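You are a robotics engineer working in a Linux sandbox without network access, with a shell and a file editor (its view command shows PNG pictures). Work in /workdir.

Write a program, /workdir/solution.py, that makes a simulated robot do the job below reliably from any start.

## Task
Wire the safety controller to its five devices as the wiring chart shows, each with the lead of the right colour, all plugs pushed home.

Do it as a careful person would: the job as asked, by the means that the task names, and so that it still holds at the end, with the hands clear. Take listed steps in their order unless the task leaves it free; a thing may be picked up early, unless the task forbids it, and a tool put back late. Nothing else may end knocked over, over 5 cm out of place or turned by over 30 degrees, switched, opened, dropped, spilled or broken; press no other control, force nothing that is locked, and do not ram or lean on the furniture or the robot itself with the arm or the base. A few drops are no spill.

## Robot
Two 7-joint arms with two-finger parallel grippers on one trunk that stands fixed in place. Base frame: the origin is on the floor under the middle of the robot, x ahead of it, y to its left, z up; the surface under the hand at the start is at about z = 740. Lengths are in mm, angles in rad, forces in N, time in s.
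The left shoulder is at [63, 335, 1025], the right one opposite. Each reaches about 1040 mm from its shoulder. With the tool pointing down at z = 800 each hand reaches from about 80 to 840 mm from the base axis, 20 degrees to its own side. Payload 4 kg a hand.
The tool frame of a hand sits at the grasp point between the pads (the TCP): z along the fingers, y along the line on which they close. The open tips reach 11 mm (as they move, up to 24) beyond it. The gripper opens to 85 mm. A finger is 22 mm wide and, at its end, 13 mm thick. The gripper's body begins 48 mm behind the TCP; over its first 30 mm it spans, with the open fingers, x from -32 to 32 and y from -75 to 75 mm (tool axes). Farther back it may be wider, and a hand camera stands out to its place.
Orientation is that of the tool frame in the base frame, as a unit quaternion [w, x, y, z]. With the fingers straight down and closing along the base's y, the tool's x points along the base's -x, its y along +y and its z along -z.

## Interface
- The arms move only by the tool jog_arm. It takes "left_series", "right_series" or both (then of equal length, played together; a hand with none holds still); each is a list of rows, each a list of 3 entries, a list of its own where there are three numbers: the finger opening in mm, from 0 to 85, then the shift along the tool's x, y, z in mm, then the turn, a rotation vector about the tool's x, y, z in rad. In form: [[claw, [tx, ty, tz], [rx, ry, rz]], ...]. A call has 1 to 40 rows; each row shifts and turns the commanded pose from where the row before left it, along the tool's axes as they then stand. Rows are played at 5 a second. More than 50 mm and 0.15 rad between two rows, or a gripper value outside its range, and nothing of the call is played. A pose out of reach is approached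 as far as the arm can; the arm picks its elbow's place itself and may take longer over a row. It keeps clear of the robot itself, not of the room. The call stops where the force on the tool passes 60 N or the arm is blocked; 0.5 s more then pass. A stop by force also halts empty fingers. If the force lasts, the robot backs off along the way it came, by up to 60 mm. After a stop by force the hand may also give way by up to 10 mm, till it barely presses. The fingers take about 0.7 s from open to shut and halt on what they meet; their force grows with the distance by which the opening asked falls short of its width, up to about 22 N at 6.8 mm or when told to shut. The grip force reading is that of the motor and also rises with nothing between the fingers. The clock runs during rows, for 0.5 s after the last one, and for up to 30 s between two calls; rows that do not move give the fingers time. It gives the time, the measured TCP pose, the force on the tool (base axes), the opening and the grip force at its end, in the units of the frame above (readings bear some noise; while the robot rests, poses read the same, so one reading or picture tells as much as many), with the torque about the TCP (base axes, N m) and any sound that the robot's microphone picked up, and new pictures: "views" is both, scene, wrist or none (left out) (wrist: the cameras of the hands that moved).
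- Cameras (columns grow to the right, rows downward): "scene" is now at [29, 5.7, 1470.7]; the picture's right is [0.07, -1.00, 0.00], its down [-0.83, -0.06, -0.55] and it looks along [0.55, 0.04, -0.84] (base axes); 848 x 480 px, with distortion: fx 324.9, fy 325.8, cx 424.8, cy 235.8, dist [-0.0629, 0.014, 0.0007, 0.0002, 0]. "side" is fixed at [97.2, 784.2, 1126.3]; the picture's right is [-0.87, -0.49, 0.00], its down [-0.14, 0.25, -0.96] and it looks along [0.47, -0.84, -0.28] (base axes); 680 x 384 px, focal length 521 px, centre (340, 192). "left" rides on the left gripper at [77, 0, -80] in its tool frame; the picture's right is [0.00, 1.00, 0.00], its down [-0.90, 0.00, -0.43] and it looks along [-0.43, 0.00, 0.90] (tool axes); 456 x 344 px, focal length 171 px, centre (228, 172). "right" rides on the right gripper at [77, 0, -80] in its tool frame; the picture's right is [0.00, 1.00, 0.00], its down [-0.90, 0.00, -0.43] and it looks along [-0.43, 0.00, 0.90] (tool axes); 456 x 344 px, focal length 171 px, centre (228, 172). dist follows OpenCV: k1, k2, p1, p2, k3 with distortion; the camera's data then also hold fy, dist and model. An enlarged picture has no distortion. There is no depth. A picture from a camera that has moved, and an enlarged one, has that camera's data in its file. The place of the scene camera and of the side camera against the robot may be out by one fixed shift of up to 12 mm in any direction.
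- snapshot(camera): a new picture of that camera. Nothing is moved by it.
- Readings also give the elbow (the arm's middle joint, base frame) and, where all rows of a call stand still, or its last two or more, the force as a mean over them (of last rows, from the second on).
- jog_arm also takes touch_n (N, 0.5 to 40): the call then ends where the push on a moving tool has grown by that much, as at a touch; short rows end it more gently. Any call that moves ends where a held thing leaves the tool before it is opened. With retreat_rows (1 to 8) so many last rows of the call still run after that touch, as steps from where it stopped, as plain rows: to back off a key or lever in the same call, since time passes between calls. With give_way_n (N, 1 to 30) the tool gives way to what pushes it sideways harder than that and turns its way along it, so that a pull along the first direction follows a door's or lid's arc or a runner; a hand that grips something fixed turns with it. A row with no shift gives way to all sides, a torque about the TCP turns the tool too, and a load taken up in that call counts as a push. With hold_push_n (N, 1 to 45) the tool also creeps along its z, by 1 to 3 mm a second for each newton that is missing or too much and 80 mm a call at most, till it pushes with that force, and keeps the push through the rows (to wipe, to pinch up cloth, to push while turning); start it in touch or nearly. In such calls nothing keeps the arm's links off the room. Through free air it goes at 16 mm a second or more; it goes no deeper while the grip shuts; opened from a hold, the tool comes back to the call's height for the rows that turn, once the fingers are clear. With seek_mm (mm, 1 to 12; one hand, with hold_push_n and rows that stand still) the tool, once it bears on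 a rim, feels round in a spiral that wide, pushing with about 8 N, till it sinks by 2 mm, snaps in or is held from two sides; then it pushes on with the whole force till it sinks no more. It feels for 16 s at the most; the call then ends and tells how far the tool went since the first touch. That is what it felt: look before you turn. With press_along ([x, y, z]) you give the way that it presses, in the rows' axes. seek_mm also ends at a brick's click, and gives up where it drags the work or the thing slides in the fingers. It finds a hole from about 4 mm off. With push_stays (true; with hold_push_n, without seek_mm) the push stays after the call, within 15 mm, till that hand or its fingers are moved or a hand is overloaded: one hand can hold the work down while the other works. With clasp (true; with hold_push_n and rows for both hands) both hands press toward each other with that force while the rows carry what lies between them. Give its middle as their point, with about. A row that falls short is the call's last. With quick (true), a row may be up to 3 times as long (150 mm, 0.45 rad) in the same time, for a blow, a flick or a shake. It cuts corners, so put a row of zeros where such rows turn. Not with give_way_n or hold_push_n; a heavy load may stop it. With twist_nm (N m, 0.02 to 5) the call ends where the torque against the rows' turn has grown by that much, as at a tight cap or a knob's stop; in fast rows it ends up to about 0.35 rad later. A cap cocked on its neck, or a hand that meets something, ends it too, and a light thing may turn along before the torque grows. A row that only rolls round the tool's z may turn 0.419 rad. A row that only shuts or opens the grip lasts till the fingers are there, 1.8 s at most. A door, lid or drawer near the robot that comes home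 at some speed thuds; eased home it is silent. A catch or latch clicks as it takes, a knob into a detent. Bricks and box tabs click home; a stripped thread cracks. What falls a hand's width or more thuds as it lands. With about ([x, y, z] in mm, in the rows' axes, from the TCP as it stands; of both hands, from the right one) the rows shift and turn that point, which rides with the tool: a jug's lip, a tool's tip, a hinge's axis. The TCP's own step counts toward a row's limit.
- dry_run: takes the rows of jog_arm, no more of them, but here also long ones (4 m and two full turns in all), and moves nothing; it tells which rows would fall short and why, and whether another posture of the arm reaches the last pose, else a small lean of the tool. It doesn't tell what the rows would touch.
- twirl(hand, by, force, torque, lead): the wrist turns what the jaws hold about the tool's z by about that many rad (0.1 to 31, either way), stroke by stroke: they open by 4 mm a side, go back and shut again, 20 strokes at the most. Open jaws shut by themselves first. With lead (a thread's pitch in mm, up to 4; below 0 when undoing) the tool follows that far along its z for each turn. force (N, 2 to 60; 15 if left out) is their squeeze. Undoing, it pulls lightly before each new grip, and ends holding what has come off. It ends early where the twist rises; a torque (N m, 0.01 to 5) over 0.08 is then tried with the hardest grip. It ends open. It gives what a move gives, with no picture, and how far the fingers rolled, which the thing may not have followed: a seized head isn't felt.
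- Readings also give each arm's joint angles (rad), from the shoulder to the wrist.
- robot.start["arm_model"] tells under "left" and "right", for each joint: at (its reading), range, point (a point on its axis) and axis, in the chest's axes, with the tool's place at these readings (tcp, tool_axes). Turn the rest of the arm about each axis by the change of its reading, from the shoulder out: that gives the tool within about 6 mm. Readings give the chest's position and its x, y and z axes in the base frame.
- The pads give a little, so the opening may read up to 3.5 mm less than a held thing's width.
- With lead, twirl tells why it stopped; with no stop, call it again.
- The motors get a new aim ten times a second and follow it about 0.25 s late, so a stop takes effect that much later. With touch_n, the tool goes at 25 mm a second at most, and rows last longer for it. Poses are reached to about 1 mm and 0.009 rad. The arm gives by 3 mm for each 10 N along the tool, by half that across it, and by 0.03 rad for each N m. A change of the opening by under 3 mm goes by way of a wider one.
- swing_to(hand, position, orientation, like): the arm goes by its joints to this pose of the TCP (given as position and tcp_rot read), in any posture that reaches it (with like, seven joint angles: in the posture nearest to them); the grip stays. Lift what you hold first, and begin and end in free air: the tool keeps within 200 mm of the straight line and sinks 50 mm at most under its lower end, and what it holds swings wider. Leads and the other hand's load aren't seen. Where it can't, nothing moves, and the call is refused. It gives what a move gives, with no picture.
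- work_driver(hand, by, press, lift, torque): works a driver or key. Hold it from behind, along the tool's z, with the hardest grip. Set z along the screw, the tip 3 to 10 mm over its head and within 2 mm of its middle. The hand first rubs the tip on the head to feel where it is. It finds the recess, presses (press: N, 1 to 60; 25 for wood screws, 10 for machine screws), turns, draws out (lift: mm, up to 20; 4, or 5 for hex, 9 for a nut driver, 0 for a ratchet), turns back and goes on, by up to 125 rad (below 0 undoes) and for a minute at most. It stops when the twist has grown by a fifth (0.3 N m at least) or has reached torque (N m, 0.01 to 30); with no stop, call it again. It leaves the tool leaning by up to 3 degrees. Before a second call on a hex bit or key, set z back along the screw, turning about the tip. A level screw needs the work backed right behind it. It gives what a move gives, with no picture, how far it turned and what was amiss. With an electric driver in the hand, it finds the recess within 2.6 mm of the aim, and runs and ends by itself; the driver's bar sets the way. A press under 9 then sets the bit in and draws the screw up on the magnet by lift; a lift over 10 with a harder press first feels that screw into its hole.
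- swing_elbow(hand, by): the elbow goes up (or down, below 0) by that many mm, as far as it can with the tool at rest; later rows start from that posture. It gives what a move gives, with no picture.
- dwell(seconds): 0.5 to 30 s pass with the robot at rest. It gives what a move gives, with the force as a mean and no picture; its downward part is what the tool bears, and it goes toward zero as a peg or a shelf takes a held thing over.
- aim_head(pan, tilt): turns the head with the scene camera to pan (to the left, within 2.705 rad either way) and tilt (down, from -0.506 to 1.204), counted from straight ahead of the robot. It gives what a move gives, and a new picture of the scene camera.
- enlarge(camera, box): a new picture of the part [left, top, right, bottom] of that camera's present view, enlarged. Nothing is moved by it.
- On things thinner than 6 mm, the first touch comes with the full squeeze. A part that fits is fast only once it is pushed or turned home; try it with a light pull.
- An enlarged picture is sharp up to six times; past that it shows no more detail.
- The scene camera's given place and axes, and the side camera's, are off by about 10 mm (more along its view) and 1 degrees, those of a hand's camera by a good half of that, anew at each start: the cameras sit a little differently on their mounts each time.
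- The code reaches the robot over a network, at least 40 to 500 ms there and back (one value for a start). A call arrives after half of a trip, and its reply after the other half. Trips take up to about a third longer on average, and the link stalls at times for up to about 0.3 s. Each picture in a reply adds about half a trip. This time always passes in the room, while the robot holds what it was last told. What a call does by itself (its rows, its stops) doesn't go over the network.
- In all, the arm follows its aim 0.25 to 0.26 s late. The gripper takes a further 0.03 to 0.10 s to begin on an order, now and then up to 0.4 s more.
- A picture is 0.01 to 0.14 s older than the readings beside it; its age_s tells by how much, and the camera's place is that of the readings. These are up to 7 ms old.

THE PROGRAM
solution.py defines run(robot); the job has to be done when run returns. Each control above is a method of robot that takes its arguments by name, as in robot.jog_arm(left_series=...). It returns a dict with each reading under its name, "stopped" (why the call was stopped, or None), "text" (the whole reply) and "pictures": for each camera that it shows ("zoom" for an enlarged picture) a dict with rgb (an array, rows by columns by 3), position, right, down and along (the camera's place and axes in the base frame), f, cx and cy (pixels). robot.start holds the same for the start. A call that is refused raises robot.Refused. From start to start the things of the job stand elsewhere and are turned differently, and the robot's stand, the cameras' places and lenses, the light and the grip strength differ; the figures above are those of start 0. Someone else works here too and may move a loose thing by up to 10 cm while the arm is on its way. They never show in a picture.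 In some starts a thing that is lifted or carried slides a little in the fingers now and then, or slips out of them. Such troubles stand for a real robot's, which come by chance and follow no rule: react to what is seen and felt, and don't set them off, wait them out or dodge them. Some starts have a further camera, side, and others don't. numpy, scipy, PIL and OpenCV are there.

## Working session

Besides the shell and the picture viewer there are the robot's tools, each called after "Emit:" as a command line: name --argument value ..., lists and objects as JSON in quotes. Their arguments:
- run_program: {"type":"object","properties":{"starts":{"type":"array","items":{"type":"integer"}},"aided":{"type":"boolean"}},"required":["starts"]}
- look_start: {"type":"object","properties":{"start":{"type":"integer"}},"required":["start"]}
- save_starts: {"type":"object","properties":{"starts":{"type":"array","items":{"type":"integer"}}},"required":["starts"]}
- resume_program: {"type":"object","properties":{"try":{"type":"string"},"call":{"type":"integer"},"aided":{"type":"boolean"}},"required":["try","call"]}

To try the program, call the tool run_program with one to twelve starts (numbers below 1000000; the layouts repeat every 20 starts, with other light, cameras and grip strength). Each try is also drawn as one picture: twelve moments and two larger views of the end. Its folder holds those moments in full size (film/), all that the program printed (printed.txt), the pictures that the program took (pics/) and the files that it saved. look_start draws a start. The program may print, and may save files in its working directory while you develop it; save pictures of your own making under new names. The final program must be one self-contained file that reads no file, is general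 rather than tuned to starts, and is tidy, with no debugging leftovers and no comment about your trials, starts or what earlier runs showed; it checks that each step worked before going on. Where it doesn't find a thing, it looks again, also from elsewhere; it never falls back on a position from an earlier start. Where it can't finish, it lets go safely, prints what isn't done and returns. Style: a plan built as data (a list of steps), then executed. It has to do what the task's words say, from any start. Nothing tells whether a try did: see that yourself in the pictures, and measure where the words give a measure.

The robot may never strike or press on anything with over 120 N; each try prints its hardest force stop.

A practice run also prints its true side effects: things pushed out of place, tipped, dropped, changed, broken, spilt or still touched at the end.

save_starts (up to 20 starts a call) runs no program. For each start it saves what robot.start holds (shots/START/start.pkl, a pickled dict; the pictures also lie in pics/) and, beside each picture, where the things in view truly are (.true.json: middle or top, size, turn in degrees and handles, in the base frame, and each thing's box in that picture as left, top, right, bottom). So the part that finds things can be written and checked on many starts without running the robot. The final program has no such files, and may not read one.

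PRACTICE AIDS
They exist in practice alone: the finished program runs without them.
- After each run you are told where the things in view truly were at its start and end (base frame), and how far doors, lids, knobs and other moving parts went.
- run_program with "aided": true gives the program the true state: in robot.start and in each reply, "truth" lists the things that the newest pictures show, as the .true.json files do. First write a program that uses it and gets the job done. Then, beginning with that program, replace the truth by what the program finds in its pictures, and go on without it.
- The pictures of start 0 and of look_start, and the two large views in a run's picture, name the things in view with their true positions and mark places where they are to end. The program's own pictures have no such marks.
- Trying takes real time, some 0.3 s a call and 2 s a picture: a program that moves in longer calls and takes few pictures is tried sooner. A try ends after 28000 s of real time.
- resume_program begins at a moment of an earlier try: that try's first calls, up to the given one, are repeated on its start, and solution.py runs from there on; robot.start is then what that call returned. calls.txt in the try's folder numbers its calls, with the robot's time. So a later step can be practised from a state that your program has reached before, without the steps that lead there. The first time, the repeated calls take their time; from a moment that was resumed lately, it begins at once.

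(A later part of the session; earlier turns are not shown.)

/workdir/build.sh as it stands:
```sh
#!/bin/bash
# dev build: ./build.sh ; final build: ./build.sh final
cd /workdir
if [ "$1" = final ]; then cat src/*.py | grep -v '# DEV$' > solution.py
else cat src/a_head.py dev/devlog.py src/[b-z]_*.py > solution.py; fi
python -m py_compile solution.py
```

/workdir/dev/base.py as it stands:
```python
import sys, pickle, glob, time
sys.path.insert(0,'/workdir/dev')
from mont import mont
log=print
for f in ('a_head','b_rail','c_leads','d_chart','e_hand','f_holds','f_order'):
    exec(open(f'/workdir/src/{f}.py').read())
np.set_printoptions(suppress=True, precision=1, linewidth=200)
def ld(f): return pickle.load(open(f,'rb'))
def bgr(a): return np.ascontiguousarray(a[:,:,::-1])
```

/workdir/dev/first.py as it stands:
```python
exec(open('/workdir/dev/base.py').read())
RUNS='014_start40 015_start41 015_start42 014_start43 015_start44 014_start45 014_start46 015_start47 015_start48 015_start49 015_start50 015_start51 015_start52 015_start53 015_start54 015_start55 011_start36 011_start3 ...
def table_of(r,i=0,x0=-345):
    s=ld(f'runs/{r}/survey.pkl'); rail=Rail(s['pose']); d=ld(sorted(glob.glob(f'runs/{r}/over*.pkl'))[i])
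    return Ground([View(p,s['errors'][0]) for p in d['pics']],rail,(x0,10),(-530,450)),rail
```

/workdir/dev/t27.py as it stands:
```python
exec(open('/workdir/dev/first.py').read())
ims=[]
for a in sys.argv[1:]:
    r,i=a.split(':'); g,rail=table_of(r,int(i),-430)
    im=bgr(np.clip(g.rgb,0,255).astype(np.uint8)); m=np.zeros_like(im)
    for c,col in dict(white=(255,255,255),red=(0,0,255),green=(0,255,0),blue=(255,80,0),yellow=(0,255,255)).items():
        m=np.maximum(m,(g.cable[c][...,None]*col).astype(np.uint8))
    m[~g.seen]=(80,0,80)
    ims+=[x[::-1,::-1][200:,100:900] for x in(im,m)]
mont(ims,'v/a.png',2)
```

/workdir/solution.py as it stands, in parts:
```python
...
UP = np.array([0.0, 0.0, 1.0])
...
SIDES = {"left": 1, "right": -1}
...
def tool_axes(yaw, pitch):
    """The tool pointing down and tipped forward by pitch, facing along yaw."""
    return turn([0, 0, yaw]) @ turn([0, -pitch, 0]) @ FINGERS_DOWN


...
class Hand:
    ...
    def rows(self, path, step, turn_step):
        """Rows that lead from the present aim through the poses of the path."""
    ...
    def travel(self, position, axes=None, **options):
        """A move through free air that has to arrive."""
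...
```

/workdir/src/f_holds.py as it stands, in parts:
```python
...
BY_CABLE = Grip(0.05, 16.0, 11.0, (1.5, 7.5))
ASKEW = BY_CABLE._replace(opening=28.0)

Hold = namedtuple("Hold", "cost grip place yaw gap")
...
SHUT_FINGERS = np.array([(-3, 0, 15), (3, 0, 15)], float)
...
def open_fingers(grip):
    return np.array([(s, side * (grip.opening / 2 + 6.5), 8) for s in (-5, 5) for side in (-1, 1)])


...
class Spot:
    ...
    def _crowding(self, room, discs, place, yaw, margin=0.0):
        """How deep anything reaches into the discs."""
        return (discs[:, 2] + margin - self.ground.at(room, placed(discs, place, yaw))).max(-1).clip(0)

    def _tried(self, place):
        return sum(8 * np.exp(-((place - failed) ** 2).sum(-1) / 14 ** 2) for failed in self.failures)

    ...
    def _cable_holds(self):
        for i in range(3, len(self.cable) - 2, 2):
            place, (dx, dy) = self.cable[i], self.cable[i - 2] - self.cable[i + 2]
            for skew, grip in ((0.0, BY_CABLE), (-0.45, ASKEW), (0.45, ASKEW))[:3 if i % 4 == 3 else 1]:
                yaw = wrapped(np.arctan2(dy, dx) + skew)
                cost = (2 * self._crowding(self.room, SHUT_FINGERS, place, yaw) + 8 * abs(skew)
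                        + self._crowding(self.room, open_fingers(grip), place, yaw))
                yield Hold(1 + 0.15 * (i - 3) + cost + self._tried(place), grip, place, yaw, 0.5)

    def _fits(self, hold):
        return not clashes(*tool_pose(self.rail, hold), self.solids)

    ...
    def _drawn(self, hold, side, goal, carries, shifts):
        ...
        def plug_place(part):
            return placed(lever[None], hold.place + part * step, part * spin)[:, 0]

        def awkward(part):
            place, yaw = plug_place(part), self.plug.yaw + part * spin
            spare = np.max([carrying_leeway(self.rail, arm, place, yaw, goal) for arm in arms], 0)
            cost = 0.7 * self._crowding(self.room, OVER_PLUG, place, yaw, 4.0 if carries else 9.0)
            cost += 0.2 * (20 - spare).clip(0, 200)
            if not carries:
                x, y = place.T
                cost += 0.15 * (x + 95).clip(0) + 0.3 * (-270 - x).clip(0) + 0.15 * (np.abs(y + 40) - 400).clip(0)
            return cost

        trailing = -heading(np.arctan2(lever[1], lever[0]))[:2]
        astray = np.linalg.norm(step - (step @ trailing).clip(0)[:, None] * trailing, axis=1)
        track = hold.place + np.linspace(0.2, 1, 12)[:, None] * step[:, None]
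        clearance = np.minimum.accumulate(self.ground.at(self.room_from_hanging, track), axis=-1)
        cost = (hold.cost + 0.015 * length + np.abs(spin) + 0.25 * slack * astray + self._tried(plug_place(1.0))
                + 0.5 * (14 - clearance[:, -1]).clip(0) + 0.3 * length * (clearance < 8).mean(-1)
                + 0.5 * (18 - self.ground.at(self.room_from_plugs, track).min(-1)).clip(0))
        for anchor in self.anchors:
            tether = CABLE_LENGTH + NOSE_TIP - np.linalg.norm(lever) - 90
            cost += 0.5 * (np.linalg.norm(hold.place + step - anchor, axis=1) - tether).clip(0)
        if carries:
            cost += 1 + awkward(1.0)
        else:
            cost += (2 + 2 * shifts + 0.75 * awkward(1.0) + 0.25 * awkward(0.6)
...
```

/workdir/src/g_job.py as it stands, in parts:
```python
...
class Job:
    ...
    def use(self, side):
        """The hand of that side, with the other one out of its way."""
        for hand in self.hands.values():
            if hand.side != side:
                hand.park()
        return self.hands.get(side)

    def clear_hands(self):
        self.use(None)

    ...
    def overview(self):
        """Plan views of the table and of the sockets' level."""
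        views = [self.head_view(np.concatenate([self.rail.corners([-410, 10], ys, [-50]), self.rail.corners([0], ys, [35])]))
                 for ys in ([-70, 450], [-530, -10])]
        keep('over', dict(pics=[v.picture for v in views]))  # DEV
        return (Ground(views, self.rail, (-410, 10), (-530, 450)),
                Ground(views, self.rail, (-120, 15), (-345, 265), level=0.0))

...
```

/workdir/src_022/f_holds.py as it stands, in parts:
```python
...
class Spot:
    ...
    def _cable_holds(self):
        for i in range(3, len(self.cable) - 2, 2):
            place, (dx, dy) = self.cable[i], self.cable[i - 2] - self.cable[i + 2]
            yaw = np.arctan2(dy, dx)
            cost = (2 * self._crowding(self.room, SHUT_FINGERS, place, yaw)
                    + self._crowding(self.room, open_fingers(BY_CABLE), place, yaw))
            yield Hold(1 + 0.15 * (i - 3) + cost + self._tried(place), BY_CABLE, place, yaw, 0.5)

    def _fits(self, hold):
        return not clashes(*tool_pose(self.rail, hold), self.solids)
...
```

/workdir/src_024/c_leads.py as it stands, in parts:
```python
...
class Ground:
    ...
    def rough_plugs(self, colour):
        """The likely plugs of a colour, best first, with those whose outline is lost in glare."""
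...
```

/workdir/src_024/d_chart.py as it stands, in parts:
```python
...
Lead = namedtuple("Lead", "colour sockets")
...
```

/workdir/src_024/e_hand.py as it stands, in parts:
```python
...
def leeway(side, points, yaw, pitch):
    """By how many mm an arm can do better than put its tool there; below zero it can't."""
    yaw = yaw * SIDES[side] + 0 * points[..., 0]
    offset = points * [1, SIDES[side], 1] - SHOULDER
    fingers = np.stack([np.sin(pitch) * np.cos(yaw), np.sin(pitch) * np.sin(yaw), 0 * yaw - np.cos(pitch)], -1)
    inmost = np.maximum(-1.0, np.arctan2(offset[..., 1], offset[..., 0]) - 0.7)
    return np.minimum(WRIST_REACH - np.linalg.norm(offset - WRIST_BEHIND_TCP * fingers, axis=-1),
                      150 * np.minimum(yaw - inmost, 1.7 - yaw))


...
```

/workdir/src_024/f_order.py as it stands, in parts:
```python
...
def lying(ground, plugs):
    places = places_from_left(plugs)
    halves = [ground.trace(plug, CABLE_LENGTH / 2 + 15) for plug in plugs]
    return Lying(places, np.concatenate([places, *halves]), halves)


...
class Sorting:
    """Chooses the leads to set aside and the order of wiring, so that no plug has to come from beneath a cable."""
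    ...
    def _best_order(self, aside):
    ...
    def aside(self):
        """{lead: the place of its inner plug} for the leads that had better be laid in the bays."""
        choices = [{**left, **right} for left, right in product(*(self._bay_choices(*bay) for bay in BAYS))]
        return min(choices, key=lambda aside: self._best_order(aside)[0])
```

Emit:
run_program --starts '[60,66,75,65,78,67,70]'

```text
start 60: the program ran to its end; ended at 17 s after 8 calls; force stops 0; side effects: none; picture: runs/025_start60/film.png
truly, at the start (base frame, mm): red lead middle [451.0, 256.0, 743.0]; red plug middle [540.0, 349.0, 748.0], turned -57.0 degrees; red plug middle [574.0, 299.0, 748.0], turned -55.0 degrees; yellow lead middle [420.0, 104.0, 743.0]; yellow plug middle [544.0, 140.0, 748.0], turned -87.0 degrees; yellow plug middle [547.0, 80.0, 748.0], turned -87.0 degrees; green lead middle [405.0, -91.0, 744.0]; green plug middle [525.0, -140.0, 748.0], turned -125.0 degrees; green plug middle [491.0, -189.0, 748.0], turned -124.0 degrees; blue lead middle [408.0, 240.0, 745.0]; blue plug middle [539.0, 241.0, 748.0], turned -98.0 degrees; blue plug middle [523.0, 184.0, 748.0], turned -101.0 degrees; white lead middle [357.0, -65.0, 745.0]; white plug middle [465.0, 21.0, 748.0], turned -64.0 degrees; white plug middle [477.0, -43.0, 748.0], turned -65.0 degrees; wiring chart middle [806.0, 90.0, 913.0], turned -90.0 degrees
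truly, at the end (base frame, mm): red lead middle [451.0, 256.0, 743.0]; red plug middle [540.0, 349.0, 748.0], turned -57.0 degrees; red plug middle [574.0, 299.0, 748.0], turned -55.0 degrees; yellow lead middle [420.0, 104.0, 743.0]; yellow plug middle [544.0, 140.0, 748.0], turned -87.0 degrees; yellow plug middle [547.0, 80.0, 748.0], turned -87.0 degrees; green lead middle [405.0, -91.0, 744.0]; green plug middle [525.0, -140.0, 748.0], turned -125.0 degrees; green plug middle [491.0, -189.0, 748.0], turned -124.0 degrees; blue lead middle [408.0, 240.0, 745.0]; blue plug middle [539.0, 241.0, 748.0], turned -98.0 degrees; blue plug middle [523.0, 184.0, 748.0], turned -101.0 degrees; white lead middle [357.0, -65.0, 745.0]; white plug middle [465.0, 21.0, 748.0], turned -64.0 degrees; white plug middle [477.0, -43.0, 748.0], turned -65.0 degrees

start 66: the program ran to its end; ended at 23 s after 8 calls; force stops 0; side effects: none; picture: runs/025_start66/film.png
truly, at the start (base frame, mm): red lead middle [489.0, 92.0, 744.0]; red plug middle [586.0, 174.0, 748.0], turned -70.0 degrees; red plug middle [617.0, 122.0, 748.0], turned -60.0 degrees; yellow lead middle [518.0, -95.0, 743.0]; yellow plug middle [643.0, -60.0, 748.0], turned -88.0 degrees; yellow plug middle [645.0, -120.0, 748.0], turned -88.0 degrees; green lead middle [361.0, -305.0, 740.0]; green plug middle [486.0, -291.0, 748.0], turned -98.0 degrees; green plug middle [485.0, -350.0, 748.0], turned -97.0 degrees; blue lead middle [459.0, 51.0, 743.0]; blue plug middle [589.0, 50.0, 748.0], turned -102.0 degrees; blue plug middle [575.0, -7.0, 748.0], turned -104.0 degrees; white lead middle [397.0, -225.0, 743.0]; white plug middle [519.0, -174.0, 748.0], turned -80.0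 degrees; white plug middle [523.0, -233.0, 748.0], turned -84.0 degrees
truly, at the end (base frame, mm): red lead middle [489.0, 92.0, 744.0]; red plug middle [586.0, 174.0, 748.0], turned -70.0 degrees; red plug middle [617.0, 122.0, 748.0], turned -60.0 degrees; yellow lead middle [518.0, -95.0, 743.0]; yellow plug middle [643.0, -60.0, 748.0], turned -88.0 degrees; yellow plug middle [645.0, -120.0, 748.0], turned -88.0 degrees; green lead middle [361.0, -305.0, 740.0]; green plug middle [486.0, -291.0, 748.0], turned -98.0 degrees; green plug middle [485.0, -350.0, 748.0], turned -97.0 degrees; blue lead middle [459.0, 51.0, 743.0]; blue plug middle [589.0, 50.0, 748.0], turned -102.0 degrees; blue plug middle [575.0, -7.0, 748.0], turned -104.0 degrees; white lead middle [397.0, -225.0, 743.0]; white plug middle [519.0, -174.0, 748.0], turned -80.0 degrees; white plug middle [523.0, -233.0, 748.0], turned -84.0 degrees

start 75: the program ran to its end; ended at 17 s after 8 calls; force stops 0; side effects: none; picture: runs/025_start75/film.png
truly, at the start (base frame, mm): red lead middle [438.0, 325.0, 743.0]; red plug middle [562.0, 365.0, 748.0], turned -85.0 degrees; red plug middle [567.0, 305.0, 748.0], turned -85.0 degrees; yellow lead middle [401.0, 68.0, 744.0]; yellow plug middle [535.0, 72.0, 748.0], turned -97.0 degrees; yellow plug middle [515.0, 19.0, 748.0], turned -99.0 degrees; green lead middle [323.0, -153.0, 742.0]; green plug middle [453.0, -149.0, 748.0], turned -102.0 degrees; green plug middle [440.0, -208.0, 748.0], turned -102.0 degrees; blue lead middle [408.0, 84.0, 744.0]; blue plug middle [490.0, 185.0, 748.0], turned -56.0 degrees; blue plug middle [526.0, 137.0, 748.0], turned -52.0 degrees; white lead middle [362.0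, -25.0, 743.0]; white plug middle [492.0, -23.0, 748.0], turned -103.0 degrees; white plug middle [479.0, -81.0, 748.0], turned -103.0 degrees; wiring chart middle [806.0, 40.0, 913.0], turned -90.0 degrees
truly, at the end (base frame, mm): red lead middle [438.0, 325.0, 743.0]; red plug middle [562.0, 365.0, 748.0], turned -85.0 degrees; red plug middle [567.0, 305.0, 748.0], turned -85.0 degrees; yellow lead middle [401.0, 68.0, 744.0]; yellow plug middle [535.0, 72.0, 748.0], turned -97.0 degrees; yellow plug middle [515.0, 19.0, 748.0], turned -99.0 degrees; green lead middle [323.0, -153.0, 742.0]; green plug middle [453.0, -149.0, 748.0], turned -102.0 degrees; green plug middle [440.0, -208.0, 748.0], turned -102.0 degrees; blue lead middle [408.0, 84.0, 744.0]; blue plug middle [490.0, 185.0, 748.0], turned -56.0 degrees; blue plug middle [526.0, 137.0, 748.0], turned -52.0 degrees; white lead middle [362.0, -25.0, 743.0]; white plug middle [492.0, -23.0, 748.0], turned -103.0 degrees; white plug middle [479.0, -81.0, 748.0], turned -103.0 degrees

start 65: the program ran to its end; ended at 30 s after 8 calls; force stops 0; side effects: none; picture: runs/025_start65/film.png
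truly, at the start (base frame, mm): red lead middle [400.0, 156.0, 743.0]; red plug middle [529.0, 176.0, 748.0], turned -94.0 degrees; red plug middle [524.0, 117.0, 748.0], turned -94.0 degrees; yellow lead middle [371.0, -86.0, 744.0]; yellow plug middle [502.0, -89.0, 748.0], turned -106.0 degrees; yellow plug middle [485.0, -147.0, 748.0], turned -101.0 degrees; green lead middle [269.0, -308.0, 742.0]; green plug middle [398.0, -292.0, 748.0], turned -96.0 degrees; green plug middle [391.0, -352.0, 748.0], turned -96.0 degrees; blue lead middle [330.0, -54.0, 743.0]; blue plug middle [421.0, 20.0, 748.0], turned -79.0 degrees; blue plug middle [472.0, -39.0, 748.0], turned -70.0 degrees; white lead middle [411.0, -229.0, 743.0]; white plug middle [537.0, -197.0, 748.0], turned -89.0 degrees; white plug middle [538.0, -257.0, 748.0], turned -89.0 degrees; wiring chart middle [756.0, -110.0, 913.0], turned -90.0 degrees
truly, at the end (base frame, mm): red lead middle [400.0, 156.0, 743.0]; red plug middle [529.0, 176.0, 748.0], turned -94.0 degrees; red plug middle [524.0, 117.0, 748.0], turned -94.0 degrees; yellow lead middle [371.0, -86.0, 744.0]; yellow plug middle [502.0, -89.0, 748.0], turned -106.0 degrees; yellow plug middle [485.0, -147.0, 748.0], turned -101.0 degrees; green lead middle [269.0, -308.0, 742.0]; green plug middle [398.0, -292.0, 748.0], turned -96.0 degrees; green plug middle [391.0, -352.0, 748.0], turned -96.0 degrees; blue lead middle [330.0, -54.0, 743.0]; blue plug middle [421.0, 20.0, 748.0], turned -79.0 degrees; blue plug middle [472.0, -39.0, 748.0], turned -70.0 degrees; white lead middle [411.0, -229.0, 743.0]; white plug middle [537.0, -197.0, 748.0], turned -89.0 degrees; white plug middle [538.0, -257.0, 748.0], turned -89.0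 degrees

start 78: the program ran to its end; ended at 17 s after 8 calls; force stops 0; side effects: none; picture: runs/025_start78/film.png
truly, at the start (base frame, mm): red lead middle [364.0, 313.0, 743.0]; red plug middle [493.0, 328.0, 748.0], turned -97.0 degrees; red plug middle [486.0, 268.0, 748.0], turned -97.0 degrees; yellow lead middle [288.0, 19.0, 743.0]; yellow plug middle [401.0, 81.0, 748.0], turned -75.0 degrees; yellow plug middle [417.0, 24.0, 748.0], turned -75.0 degrees; green lead middle [328.0, -206.0, 743.0]; green plug middle [457.0, -219.0, 748.0], turned -109.0 degrees; green plug middle [437.0, -275.0, 748.0], turned -109.0 degrees; blue lead middle [342.0, 198.0, 743.0]; blue plug middle [471.0, 186.0, 748.0], turned -109.0 degrees; blue plug middle [452.0, 129.0, 748.0], turned -109.0 degrees; white lead middle [346.0, -83.0, 743.0]; white plug middle [476.0, -75.0, 748.0], turned -100.0 degrees; white plug middle [466.0, -134.0, 748.0], turned -100.0 degrees; wiring chart middle [713.0, 46.0, 913.0], turned -90.0 degrees
truly, at the end (base frame, mm): red lead middle [364.0, 313.0, 743.0]; red plug middle [493.0, 328.0, 748.0], turned -97.0 degrees; red plug middle [486.0, 268.0, 748.0], turned -97.0 degrees; yellow lead middle [288.0, 19.0, 743.0]; yellow plug middle [401.0, 81.0, 748.0], turned -75.0 degrees; yellow plug middle [417.0, 24.0, 748.0], turned -75.0 degrees; green lead middle [328.0, -206.0, 743.0]; green plug middle [457.0, -219.0, 748.0], turned -109.0 degrees; green plug middle [437.0, -275.0, 748.0], turned -109.0 degrees; blue lead middle [342.0, 198.0, 743.0]; blue plug middle [471.0, 186.0, 748.0], turned -109.0 degrees; blue plug middle [452.0, 129.0, 748.0], turned -109.0 degrees; white lead middle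 [346.0, -83.0, 743.0]; white plug middle [476.0, -75.0, 748.0], turned -100.0 degrees; white plug middle [466.0, -134.0, 748.0], turned -100.0 degrees

start 67: the program ran to its end; ended at 16 s after 8 calls; force stops 0; side effects: none; picture: runs/025_start67/film.png
truly, at the start (base frame, mm): red lead middle [334.0, 223.0, 743.0]; red plug middle [453.0, 277.0, 748.0], turned -79.0 degrees; red plug middle [464.0, 218.0, 748.0], turned -79.0 degrees; yellow lead middle [374.0, -50.0, 743.0]; yellow plug middle [491.0, 6.0, 748.0], turned -77.0 degrees; yellow plug middle [504.0, -52.0, 748.0], turned -78.0 degrees; green lead middle [286.0, -265.0, 743.0]; green plug middle [405.0, -207.0, 748.0], turned -78.0 degrees; green plug middle [414.0, -271.0, 748.0], turned -73.0 degrees; blue lead middle [390.0, 55.0, 743.0]; blue plug middle [507.0, 110.0, 748.0], turned -78.0 degrees; blue plug middle [520.0, 52.0, 748.0], turned -78.0 degrees; white lead middle [414.0, -257.0, 743.0]; white plug middle [507.0, -167.0, 748.0], turned -59.0 degrees; white plug middle [538.0, -219.0, 748.0], turned -60.0 degrees; wiring chart middle [756.0, 17.0, 913.0], turned -91.0 degrees
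truly, at the end (base frame, mm): red lead middle [334.0, 223.0, 743.0]; red plug middle [453.0, 277.0, 748.0], turned -79.0 degrees; red plug middle [464.0, 218.0, 748.0], turned -79.0 degrees; yellow lead middle [374.0, -50.0, 743.0]; yellow plug middle [491.0, 6.0, 748.0], turned -77.0 degrees; yellow plug middle [504.0, -52.0, 748.0], turned -78.0 degrees; green lead middle [286.0, -265.0, 743.0]; green plug middle [405.0, -207.0, 748.0], turned -78.0 degrees; green plug middle [414.0, -271.0, 748.0], turned -73.0 degrees; blue lead middle [390.0, 55.0, 743.0]; blue plug middle [507.0, 110.0, 748.0], turned -78.0 degrees; blue plug middle [520.0, 52.0, 748.0], turned -78.0 degrees; white lead middle [414.0, -257.0, 743.0]; white plug middle [507.0, -167.0, 748.0], turned -59.0 degrees; white plug middle [538.0, -219.0, 748.0], turned -60.0 degrees

start 70: the program ran to its end; ended at 32 s after 8 calls; force stops 0; side effects: none; picture: runs/025_start70/film.png
truly, at the start (base frame, mm): red lead middle [389.0, 357.0, 743.0]; red plug middle [513.0, 397.0, 748.0], turned -85.0 degrees; red plug middle [518.0, 337.0, 748.0], turned -85.0 degrees; yellow lead middle [415.0, 86.0, 744.0]; yellow plug middle [544.0, 103.0, 748.0], turned -95.0 degrees; yellow plug middle [537.0, 44.0, 748.0], turned -96.0 degrees; green lead middle [394.0, -164.0, 743.0]; green plug middle [522.0, -141.0, 748.0], turned -93.0 degrees; green plug middle [519.0, -201.0, 748.0], turned -93.0 degrees; blue lead middle [418.0, 163.0, 743.0]; blue plug middle [509.0, 255.0, 748.0], turned -58.0 degrees; blue plug middle [542.0, 205.0, 748.0], turned -59.0 degrees; white lead middle [332.0, 68.0, 745.0]; white plug middle [459.0, 93.0, 748.0], turned -92.0 degrees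; white plug middle [458.0, 32.0, 748.0], turned -93.0 degrees
truly, at the end (base frame, mm): red lead middle [389.0, 357.0, 743.0]; red plug middle [513.0, 397.0, 748.0], turned -85.0 degrees; red plug middle [518.0, 337.0, 748.0], turned -85.0 degrees; yellow lead middle [415.0, 86.0, 744.0]; yellow plug middle [544.0, 103.0, 748.0], turned -95.0 degrees; yellow plug middle [537.0, 44.0, 748.0], turned -96.0 degrees; green lead middle [394.0, -164.0, 743.0]; green plug middle [522.0, -141.0, 748.0], turned -93.0 degrees; green plug middle [519.0, -201.0, 748.0], turned -93.0 degrees; blue lead middle [418.0, 163.0, 743.0]; blue plug middle [509.0, 255.0, 748.0], turned -58.0 degrees; blue plug middle [542.0, 205.0, 748.0], turned -59.0 degrees; white lead middle [332.0, 68.0, 745.0]; white plug middle [459.0, 93.0, 748.0], turned -92.0 degrees; white plug middle [458.0, 32.0, 748.0], turned -93.0 degrees
```

```bash
cd /workdir && ./build.sh && sed -i 's/-430)/-410)/' dev/t27.py && python dev/t27.py 025_start{66,60,75,65,78,67,70}:0 && cat > dev/t28.py <<'E'
exec(open('/workdir/dev/first.py').read())
LEADS=[Lead('red',(1,2)),Lead('yellow',(0,3)),Lead('green',(4,8)),Lead('blue',(5,7)),Lead('white',(6,9))]
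for r in sys.argv[1:]:
  for x0 in (-345,-410):
    g,rail=table_of(r,0,x0)
    S=Sorting(LEADS,{l:lying(g,g.rough_plugs(l.colour)[:2]) for l in LEADS},g); a=S.aside(); c,o=S._best_order(a); c0,o0=S._best_order({})
    print(r,x0,'over:',[u.colour[0]+'/'+l.colour[0]+'%.1f'%v for (l,u),v in S.beneath.items() if v],{k.colour[0]:int(v) for k,v in a.items()},''.join(l.colour[0] for l in o),'%.1f'%c,'| plain',''.join(l.colour[0] for l in o0),'%.1f'%c0, int(sum(np.abs(S.loose[l].plugs).sum() for l in LEADS)))
E
python dev/t28.py 025_start{66,60,75,65,78,67,70}
```

```text
025_start66 -345 over: ['b/r1.0', 'r/b0.3', 'g/w0.5'] {'w': -395} brygw 3.5 | plain brygw 4.1 2706
025_start66 -410 over: ['b/r1.0', 'w/g0.2', 'r/b0.3', 'g/w0.5'] {'w': -395} brygw 3.5 | plain wbryg 4.3 2706
025_start60 -345 over: ['b/r1.0', 'w/r0.3', 'w/g1.0', 'g/w0.3'] {'w': -395} brygw 2.7 | plain wbryg 3.9 2680
025_start60 -410 over: ['b/r1.0', 'w/r0.3', 'w/g1.0', 'g/w0.3'] {'w': -395} brygw 2.7 | plain wbryg 3.9 2680
025_start75 -345 over: ['b/y0.5', 'y/b1.0', 'w/b0.7'] {'w': -395} brygw 4.8 | plain ywbgr 5.6 2885
025_start75 -410 over: ['b/y0.5', 'y/b1.0', 'w/b0.7'] {'w': -395} brygw 4.8 | plain ywbgr 5.6 2886
025_start65 -345 over: ['b/y1.0', 'w/y0.6', 'y/b0.3'] {'w': -395} brygw 3.5 | plain wbryg 4.8 2594
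025_start65 -410 over: ['b/y1.0', 'y/b0.3'] {'w': -395} brygw 3.5 | plain brywg 4.7 2595
025_start78 -345 over: [] {'w': -414} brygw 2.1 | plain wbryg 3.4 2533
025_start78 -410 over: [] {'w': -414} brygw 2.1 | plain wbryg 3.4 2533
025_start67 -345 over: ['g/w0.6'] {} brygw 3.2 | plain brygw 3.2 2750
025_start67 -410 over: ['g/w0.6'] {} brygw 3.2 | plain brygw 3.2 2750
025_start70 -345 over: ['w/y0.4', 'y/b0.5', 'w/b0.3'] {'w': -395} ybgrw 3.8 | plain ygwbr 5.3 2326
025_start70 -410 over: ['w/y0.4', 'y/b0.5', 'w/b0.3'] {'w': -395} ybgrw 3.8 | plain ygwbr 5.3 2326
```

View /workdir/v/a.png

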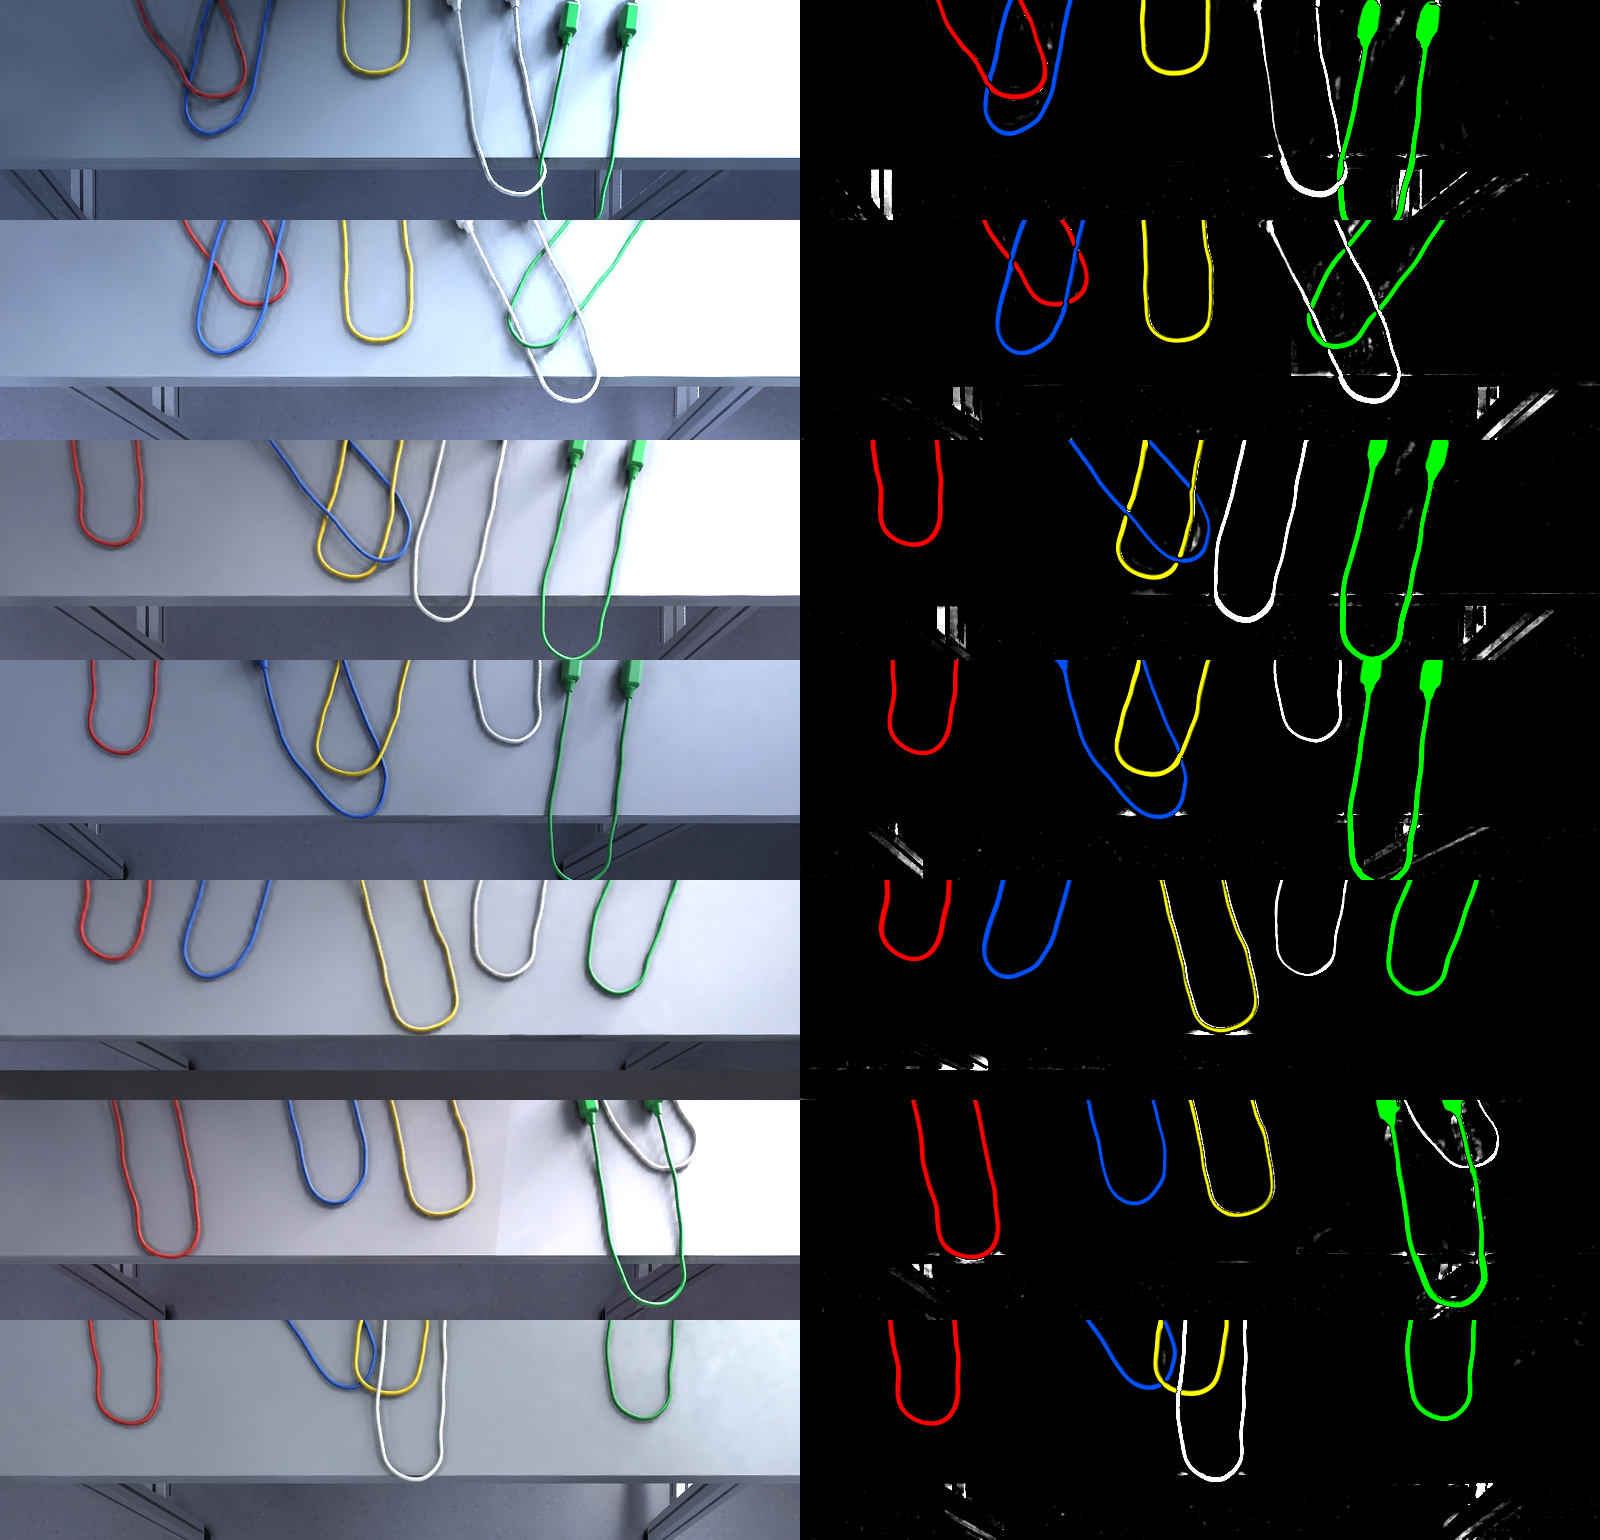

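```bash
cd /workdir && sed -i 's/self.rail.corners(\[-410, 10\]/self.rail.corners([-345, 10]/; s/self.rail, (-410, 10)/self.rail, (-345, 10)/' src/g_job.py && cat > dev/exp6.py <<'E'


def run(robot):
    job = Job(robot)
    print([j['range'] for j in robot.start['arm_model']['right']['joints']] if 'joints' in robot.start['arm_model']['right'] else robot.start['arm_model']['right'])
    job.clear_hands()
    for side, sign in SIDES.items():
        hand = job.use(side)
        for x, y in ((400, -100), (400, 300), (500, -150), (500, 50), (500, 300), (600, -100), (600, 150), (600, 400)):
            look = np.array([x + 20, sign * y, 955.0])
            hand.travel(look, tool_axes(0, 0))
            line = ''
            for yaw in (1.7, 2.0, 2.3, 2.6, 2.9, 3.1):
                axes = tool_axes(sign * yaw, 0.25)
                p = np.array([x, sign * y, 767.0])
                path = [(p + 75 * UP, axes), (p, axes), (p + 100 * UP, axes), (np.array([x + 40, sign * y, 850.0]), tool_axes(0, 0.25))]
                text = robot.dry_run(**{f"{side}_series": hand.rows(path, 150, 0.8)[:40]})["text"]
                line += ' ok' if text.startswith('every') else ' [' + text[text.find('row'):][:45] + ']'
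            print(side, x, y, line, np.round(hand.reply[side + '_joint angles'], 1) if side == 'left' else '')
E
./build.sh; cat dev/exp6.py >> solution.py
```

```text
(no output)
```

Emit:
run_program --starts '[60]'

```text
start 60: the program ran to its end; ended at 74 s after 118 calls; force stops 0; side effects: none; picture: runs/026_start60/film.png
truly, at the start (base frame, mm): red lead middle [451.0, 256.0, 743.0]; red plug middle [540.0, 349.0, 748.0], turned -57.0 degrees; red plug middle [574.0, 299.0, 748.0], turned -55.0 degrees; yellow lead middle [420.0, 104.0, 743.0]; yellow plug middle [544.0, 140.0, 748.0], turned -87.0 degrees; yellow plug middle [547.0, 80.0, 748.0], turned -87.0 degrees; green lead middle [405.0, -91.0, 744.0]; green plug middle [525.0, -140.0, 748.0], turned -125.0 degrees; green plug middle [491.0, -189.0, 748.0], turned -124.0 degrees; blue lead middle [408.0, 240.0, 745.0]; blue plug middle [539.0, 241.0, 748.0], turned -98.0 degrees; blue plug middle [523.0, 184.0, 748.0], turned -101.0 degrees; white lead middle [357.0, -65.0, 745.0]; white plug middle [465.0, 21.0, 748.0], turned -64.0 degrees; white plug middle [477.0, -43.0, 748.0], turned -65.0 degrees; wiring chart middle [806.0, 90.0, 913.0], turned -90.0 degrees
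truly, at the end (base frame, mm): red lead middle [451.0, 256.0, 743.0]; red plug middle [540.0, 349.0, 748.0], turned -57.0 degrees; red plug middle [574.0, 299.0, 748.0], turned -55.0 degrees; yellow lead middle [420.0, 104.0, 743.0]; yellow plug middle [544.0, 140.0, 748.0], turned -87.0 degrees; yellow plug middle [547.0, 80.0, 748.0], turned -87.0 degrees; green lead middle [405.0, -91.0, 744.0]; green plug middle [525.0, -140.0, 748.0], turned -125.0 degrees; green plug middle [491.0, -189.0, 748.0], turned -124.0 degrees; blue lead middle [408.0, 240.0, 745.0]; blue plug middle [539.0, 241.0, 748.0], turned -98.0 degrees; blue plug middle [523.0, 184.0, 748.0], turned -101.0 degrees; white lead middle [357.0, -65.0, 745.0]; white plug middle [465.0, 21.0, 748.0], turned -64.0 degrees; white plug middle [477.0, -43.0, 748.0], turned -65.0 degrees
{'at': [-0.00838, 0.36669, -0.69656, 1.47184, 0.23579, 1.38806, 2.44364], 'range': [[-3.05433, 3.05433], [-2.19911, 2.19911], [-3.05433, 3.05433], [0.03491, 2.53073], [-3.05433, 3.05433], [-2.04204, 2.04204], [-3.05433, 3.05433]], 'point': [[60.0, -330.0, -128.4], [60.0, -335.4, 0.0], [135.3, -342.4, 196.4], [207.0, -338.1, 394.3], [360.2, -201.4, 357.9], [439.9, -134.3, 338.7], [439.8, -134.1, 171.2]], 'axis': [[0.0, 0.0, 1.0], [0.0083, 1.0, 0.0], [-0.3585, 0.003, -0.9335], [-0.5926, 0.772, 0.23], [-0.7532, -0.6322, 0.1815], [-0.6429, 0.766, 0.0002], [-0.0001, -0.0004, 1.0]], 'slides': [False, False, False, False, False, False, False], 'tcp': [439.8, -134.0, 29.2], 'tool_axes': [[-1.0, -0.0003, -0.0001], [-0.0003, 1.0, 0.0004], [0.0001, 0.0004, -1.0]]}
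left 400 -100  ok ok ok ok ok ok [ 0.4  0.9 -1.   1.2  0.7  1.5  1.8]
left 400 300  ok ok ok ok ok ok [-0.8  0.6 -1.4  1.9  0.7  1.2  2.3]
left 500 -150  ok ok [row 5, 6 (row 5: joint 4 at its end (1 is at ] [row 6, 7, 8 (row 6: joint 4 at its end (1 is ] [row 7, 8 (row 7: joint 4 at its end (1 is at ] [row 7, 8, 9 (row 7: joint 4 at its end (1 is ] [ 0.6  1.1 -0.9  0.5  0.8  1.7  2.1]
left 500 50  ok ok ok ok ok ok [ 0.   0.9 -1.1  1.3  0.8  1.4  2.1]
left 500 300  ok ok ok ok ok ok [-0.6  0.8 -1.2  1.6  0.7  1.3  2.4]
left 600 -100  [row 3, 4, 5, 6 (row 3: joint 4 at its end (1 ] [row 2, 3, 4, 5, 6 (row 2: joint 4 at its end ] [row 2, 3, 4, 5, 6, 7 (row 2: joint 4 at its e] [row 2, 3, 4, 5, 6, 7, 8 (row 2: joint 4 at it] [row 1, 2, 3, 4, 5, 6, 7, 8, 9 (row 1: joint 4] [row 1, 2, 3, 4, 5, 6, 7, 8, 9 (row 1: joint 4] [ 0.6  1.2 -0.9  0.1  0.9  1.8  2.4]
left 600 150  ok ok ok ok ok ok [-0.1  0.9 -1.1  1.1  0.8  1.5  2.4]
left 600 400  ok ok ok ok ok ok [-0.6  0.9 -1.2  1.2  0.8  1.5  2.8]
right 400 -100  ok ok ok ok ok ok 
right 400 300  ok ok ok ok ok ok 
right 500 -150  ok ok [row 5, 6 (row 5: joint 4 at its end (1 is at ] [row 6, 7, 8 (row 6: joint 4 at its end (1 is ] [row 7, 8 (row 7: joint 4 at its end (1 is at ] [row 7, 8, 9 (row 7: joint 4 at its end (1 is ] 
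right 500 50  ok ok ok ok ok ok 
right 500 300  ok ok ok ok ok ok 
right 600 -100  [row 3, 4, 5, 6 (row 3: joint 4 at its end (1 ] [row 2, 3, 4, 5, 6 (row 2: joint 4 at its end ] [row 2, 3, 4, 5, 6, 7 (row 2: joint 4 at its e] [row 2, 3, 4, 5, 6, 7, 8 (row 2: joint 4 at it] [row 1, 2, 3, 4, 5, 6, 7, 8, 9 (row 1: joint 4] [row 1, 2, 3, 4, 5, 6, 7, 8, 9 (row 1: joint 4] 
right 600 150  ok ok ok ok ok ok 
right 600 400  ok ok ok ok ok ok
```

```bash
cd /workdir && python - <<'E'
p='src/e_hand.py'; s=open(p).read()
s=s.replace("1.7 - yaw))","2.9 - yaw))")
open(p,'w').write(s)
p='src/f_holds.py'; s=open(p).read()
s=s.replace("ASKEW = BY_CABLE._replace(opening=28.0)\n","")
old=s[s.index("            for skew, grip in"):s.index("    def _fits(")]
new='''            yaw = np.arctan2(dy, dx)
            cost = (2 * self._crowding(self.room, SHUT_FINGERS, place, yaw)
                    + self._crowding(self.room, open_fingers(BY_CABLE), place, yaw))
            yield Hold(1 + 0.15 * (i - 3) + cost + self._tried(place), BY_CABLE, place, yaw, 0.5)

'''
s=s.replace(old,new)
s=s.replace("cost += 0.2 * (20 - spare).clip(0, 200)","cost += 0.2 * (20 - spare).clip(0, 200) + 30 * (np.abs(yaw) - np.pi / 2).clip(0)")
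s=s.replace("cost = (hold.cost + 0.015 * length + np.abs(spin) + 0.25 * slack * astray + self._tried(plug_place(1.0))\n","cost = (hold.cost + 0.3 * abs(hold.yaw) + 0.015 * length + np.abs(spin)\n                + 0.25 * slack * astray + self._tried(plug_place(1.0))\n")
open(p,'w').write(s)
E
./build.sh; grep -n "white.*kept near\|kept near" runs/024_start86/log.txt | tail -9 | tr '\n' ' '; python dev/nv.py 024_start86:32,33,35,37,39 021_start60:56,75,81,28 024_start100:32 022_start66:5; ls runs/024_start100/near*|tail -5
```

```text
348:  kept near030 369:  kept near032 385:  kept near033 406:  kept near035 424:  kept near037 450:  kept near039 476:  kept near041 497:  kept near043 513:  kept near044 [0.2 0.1 0.  0.1 0.  0.2 0.4 0.3 0.3 0.5 0.2]
runs/024_start100/near026.pkl
runs/024_start100/near028.pkl
runs/024_start100/near029.pkl
runs/024_start100/near031.pkl
runs/024_start100/near032.pkl
```

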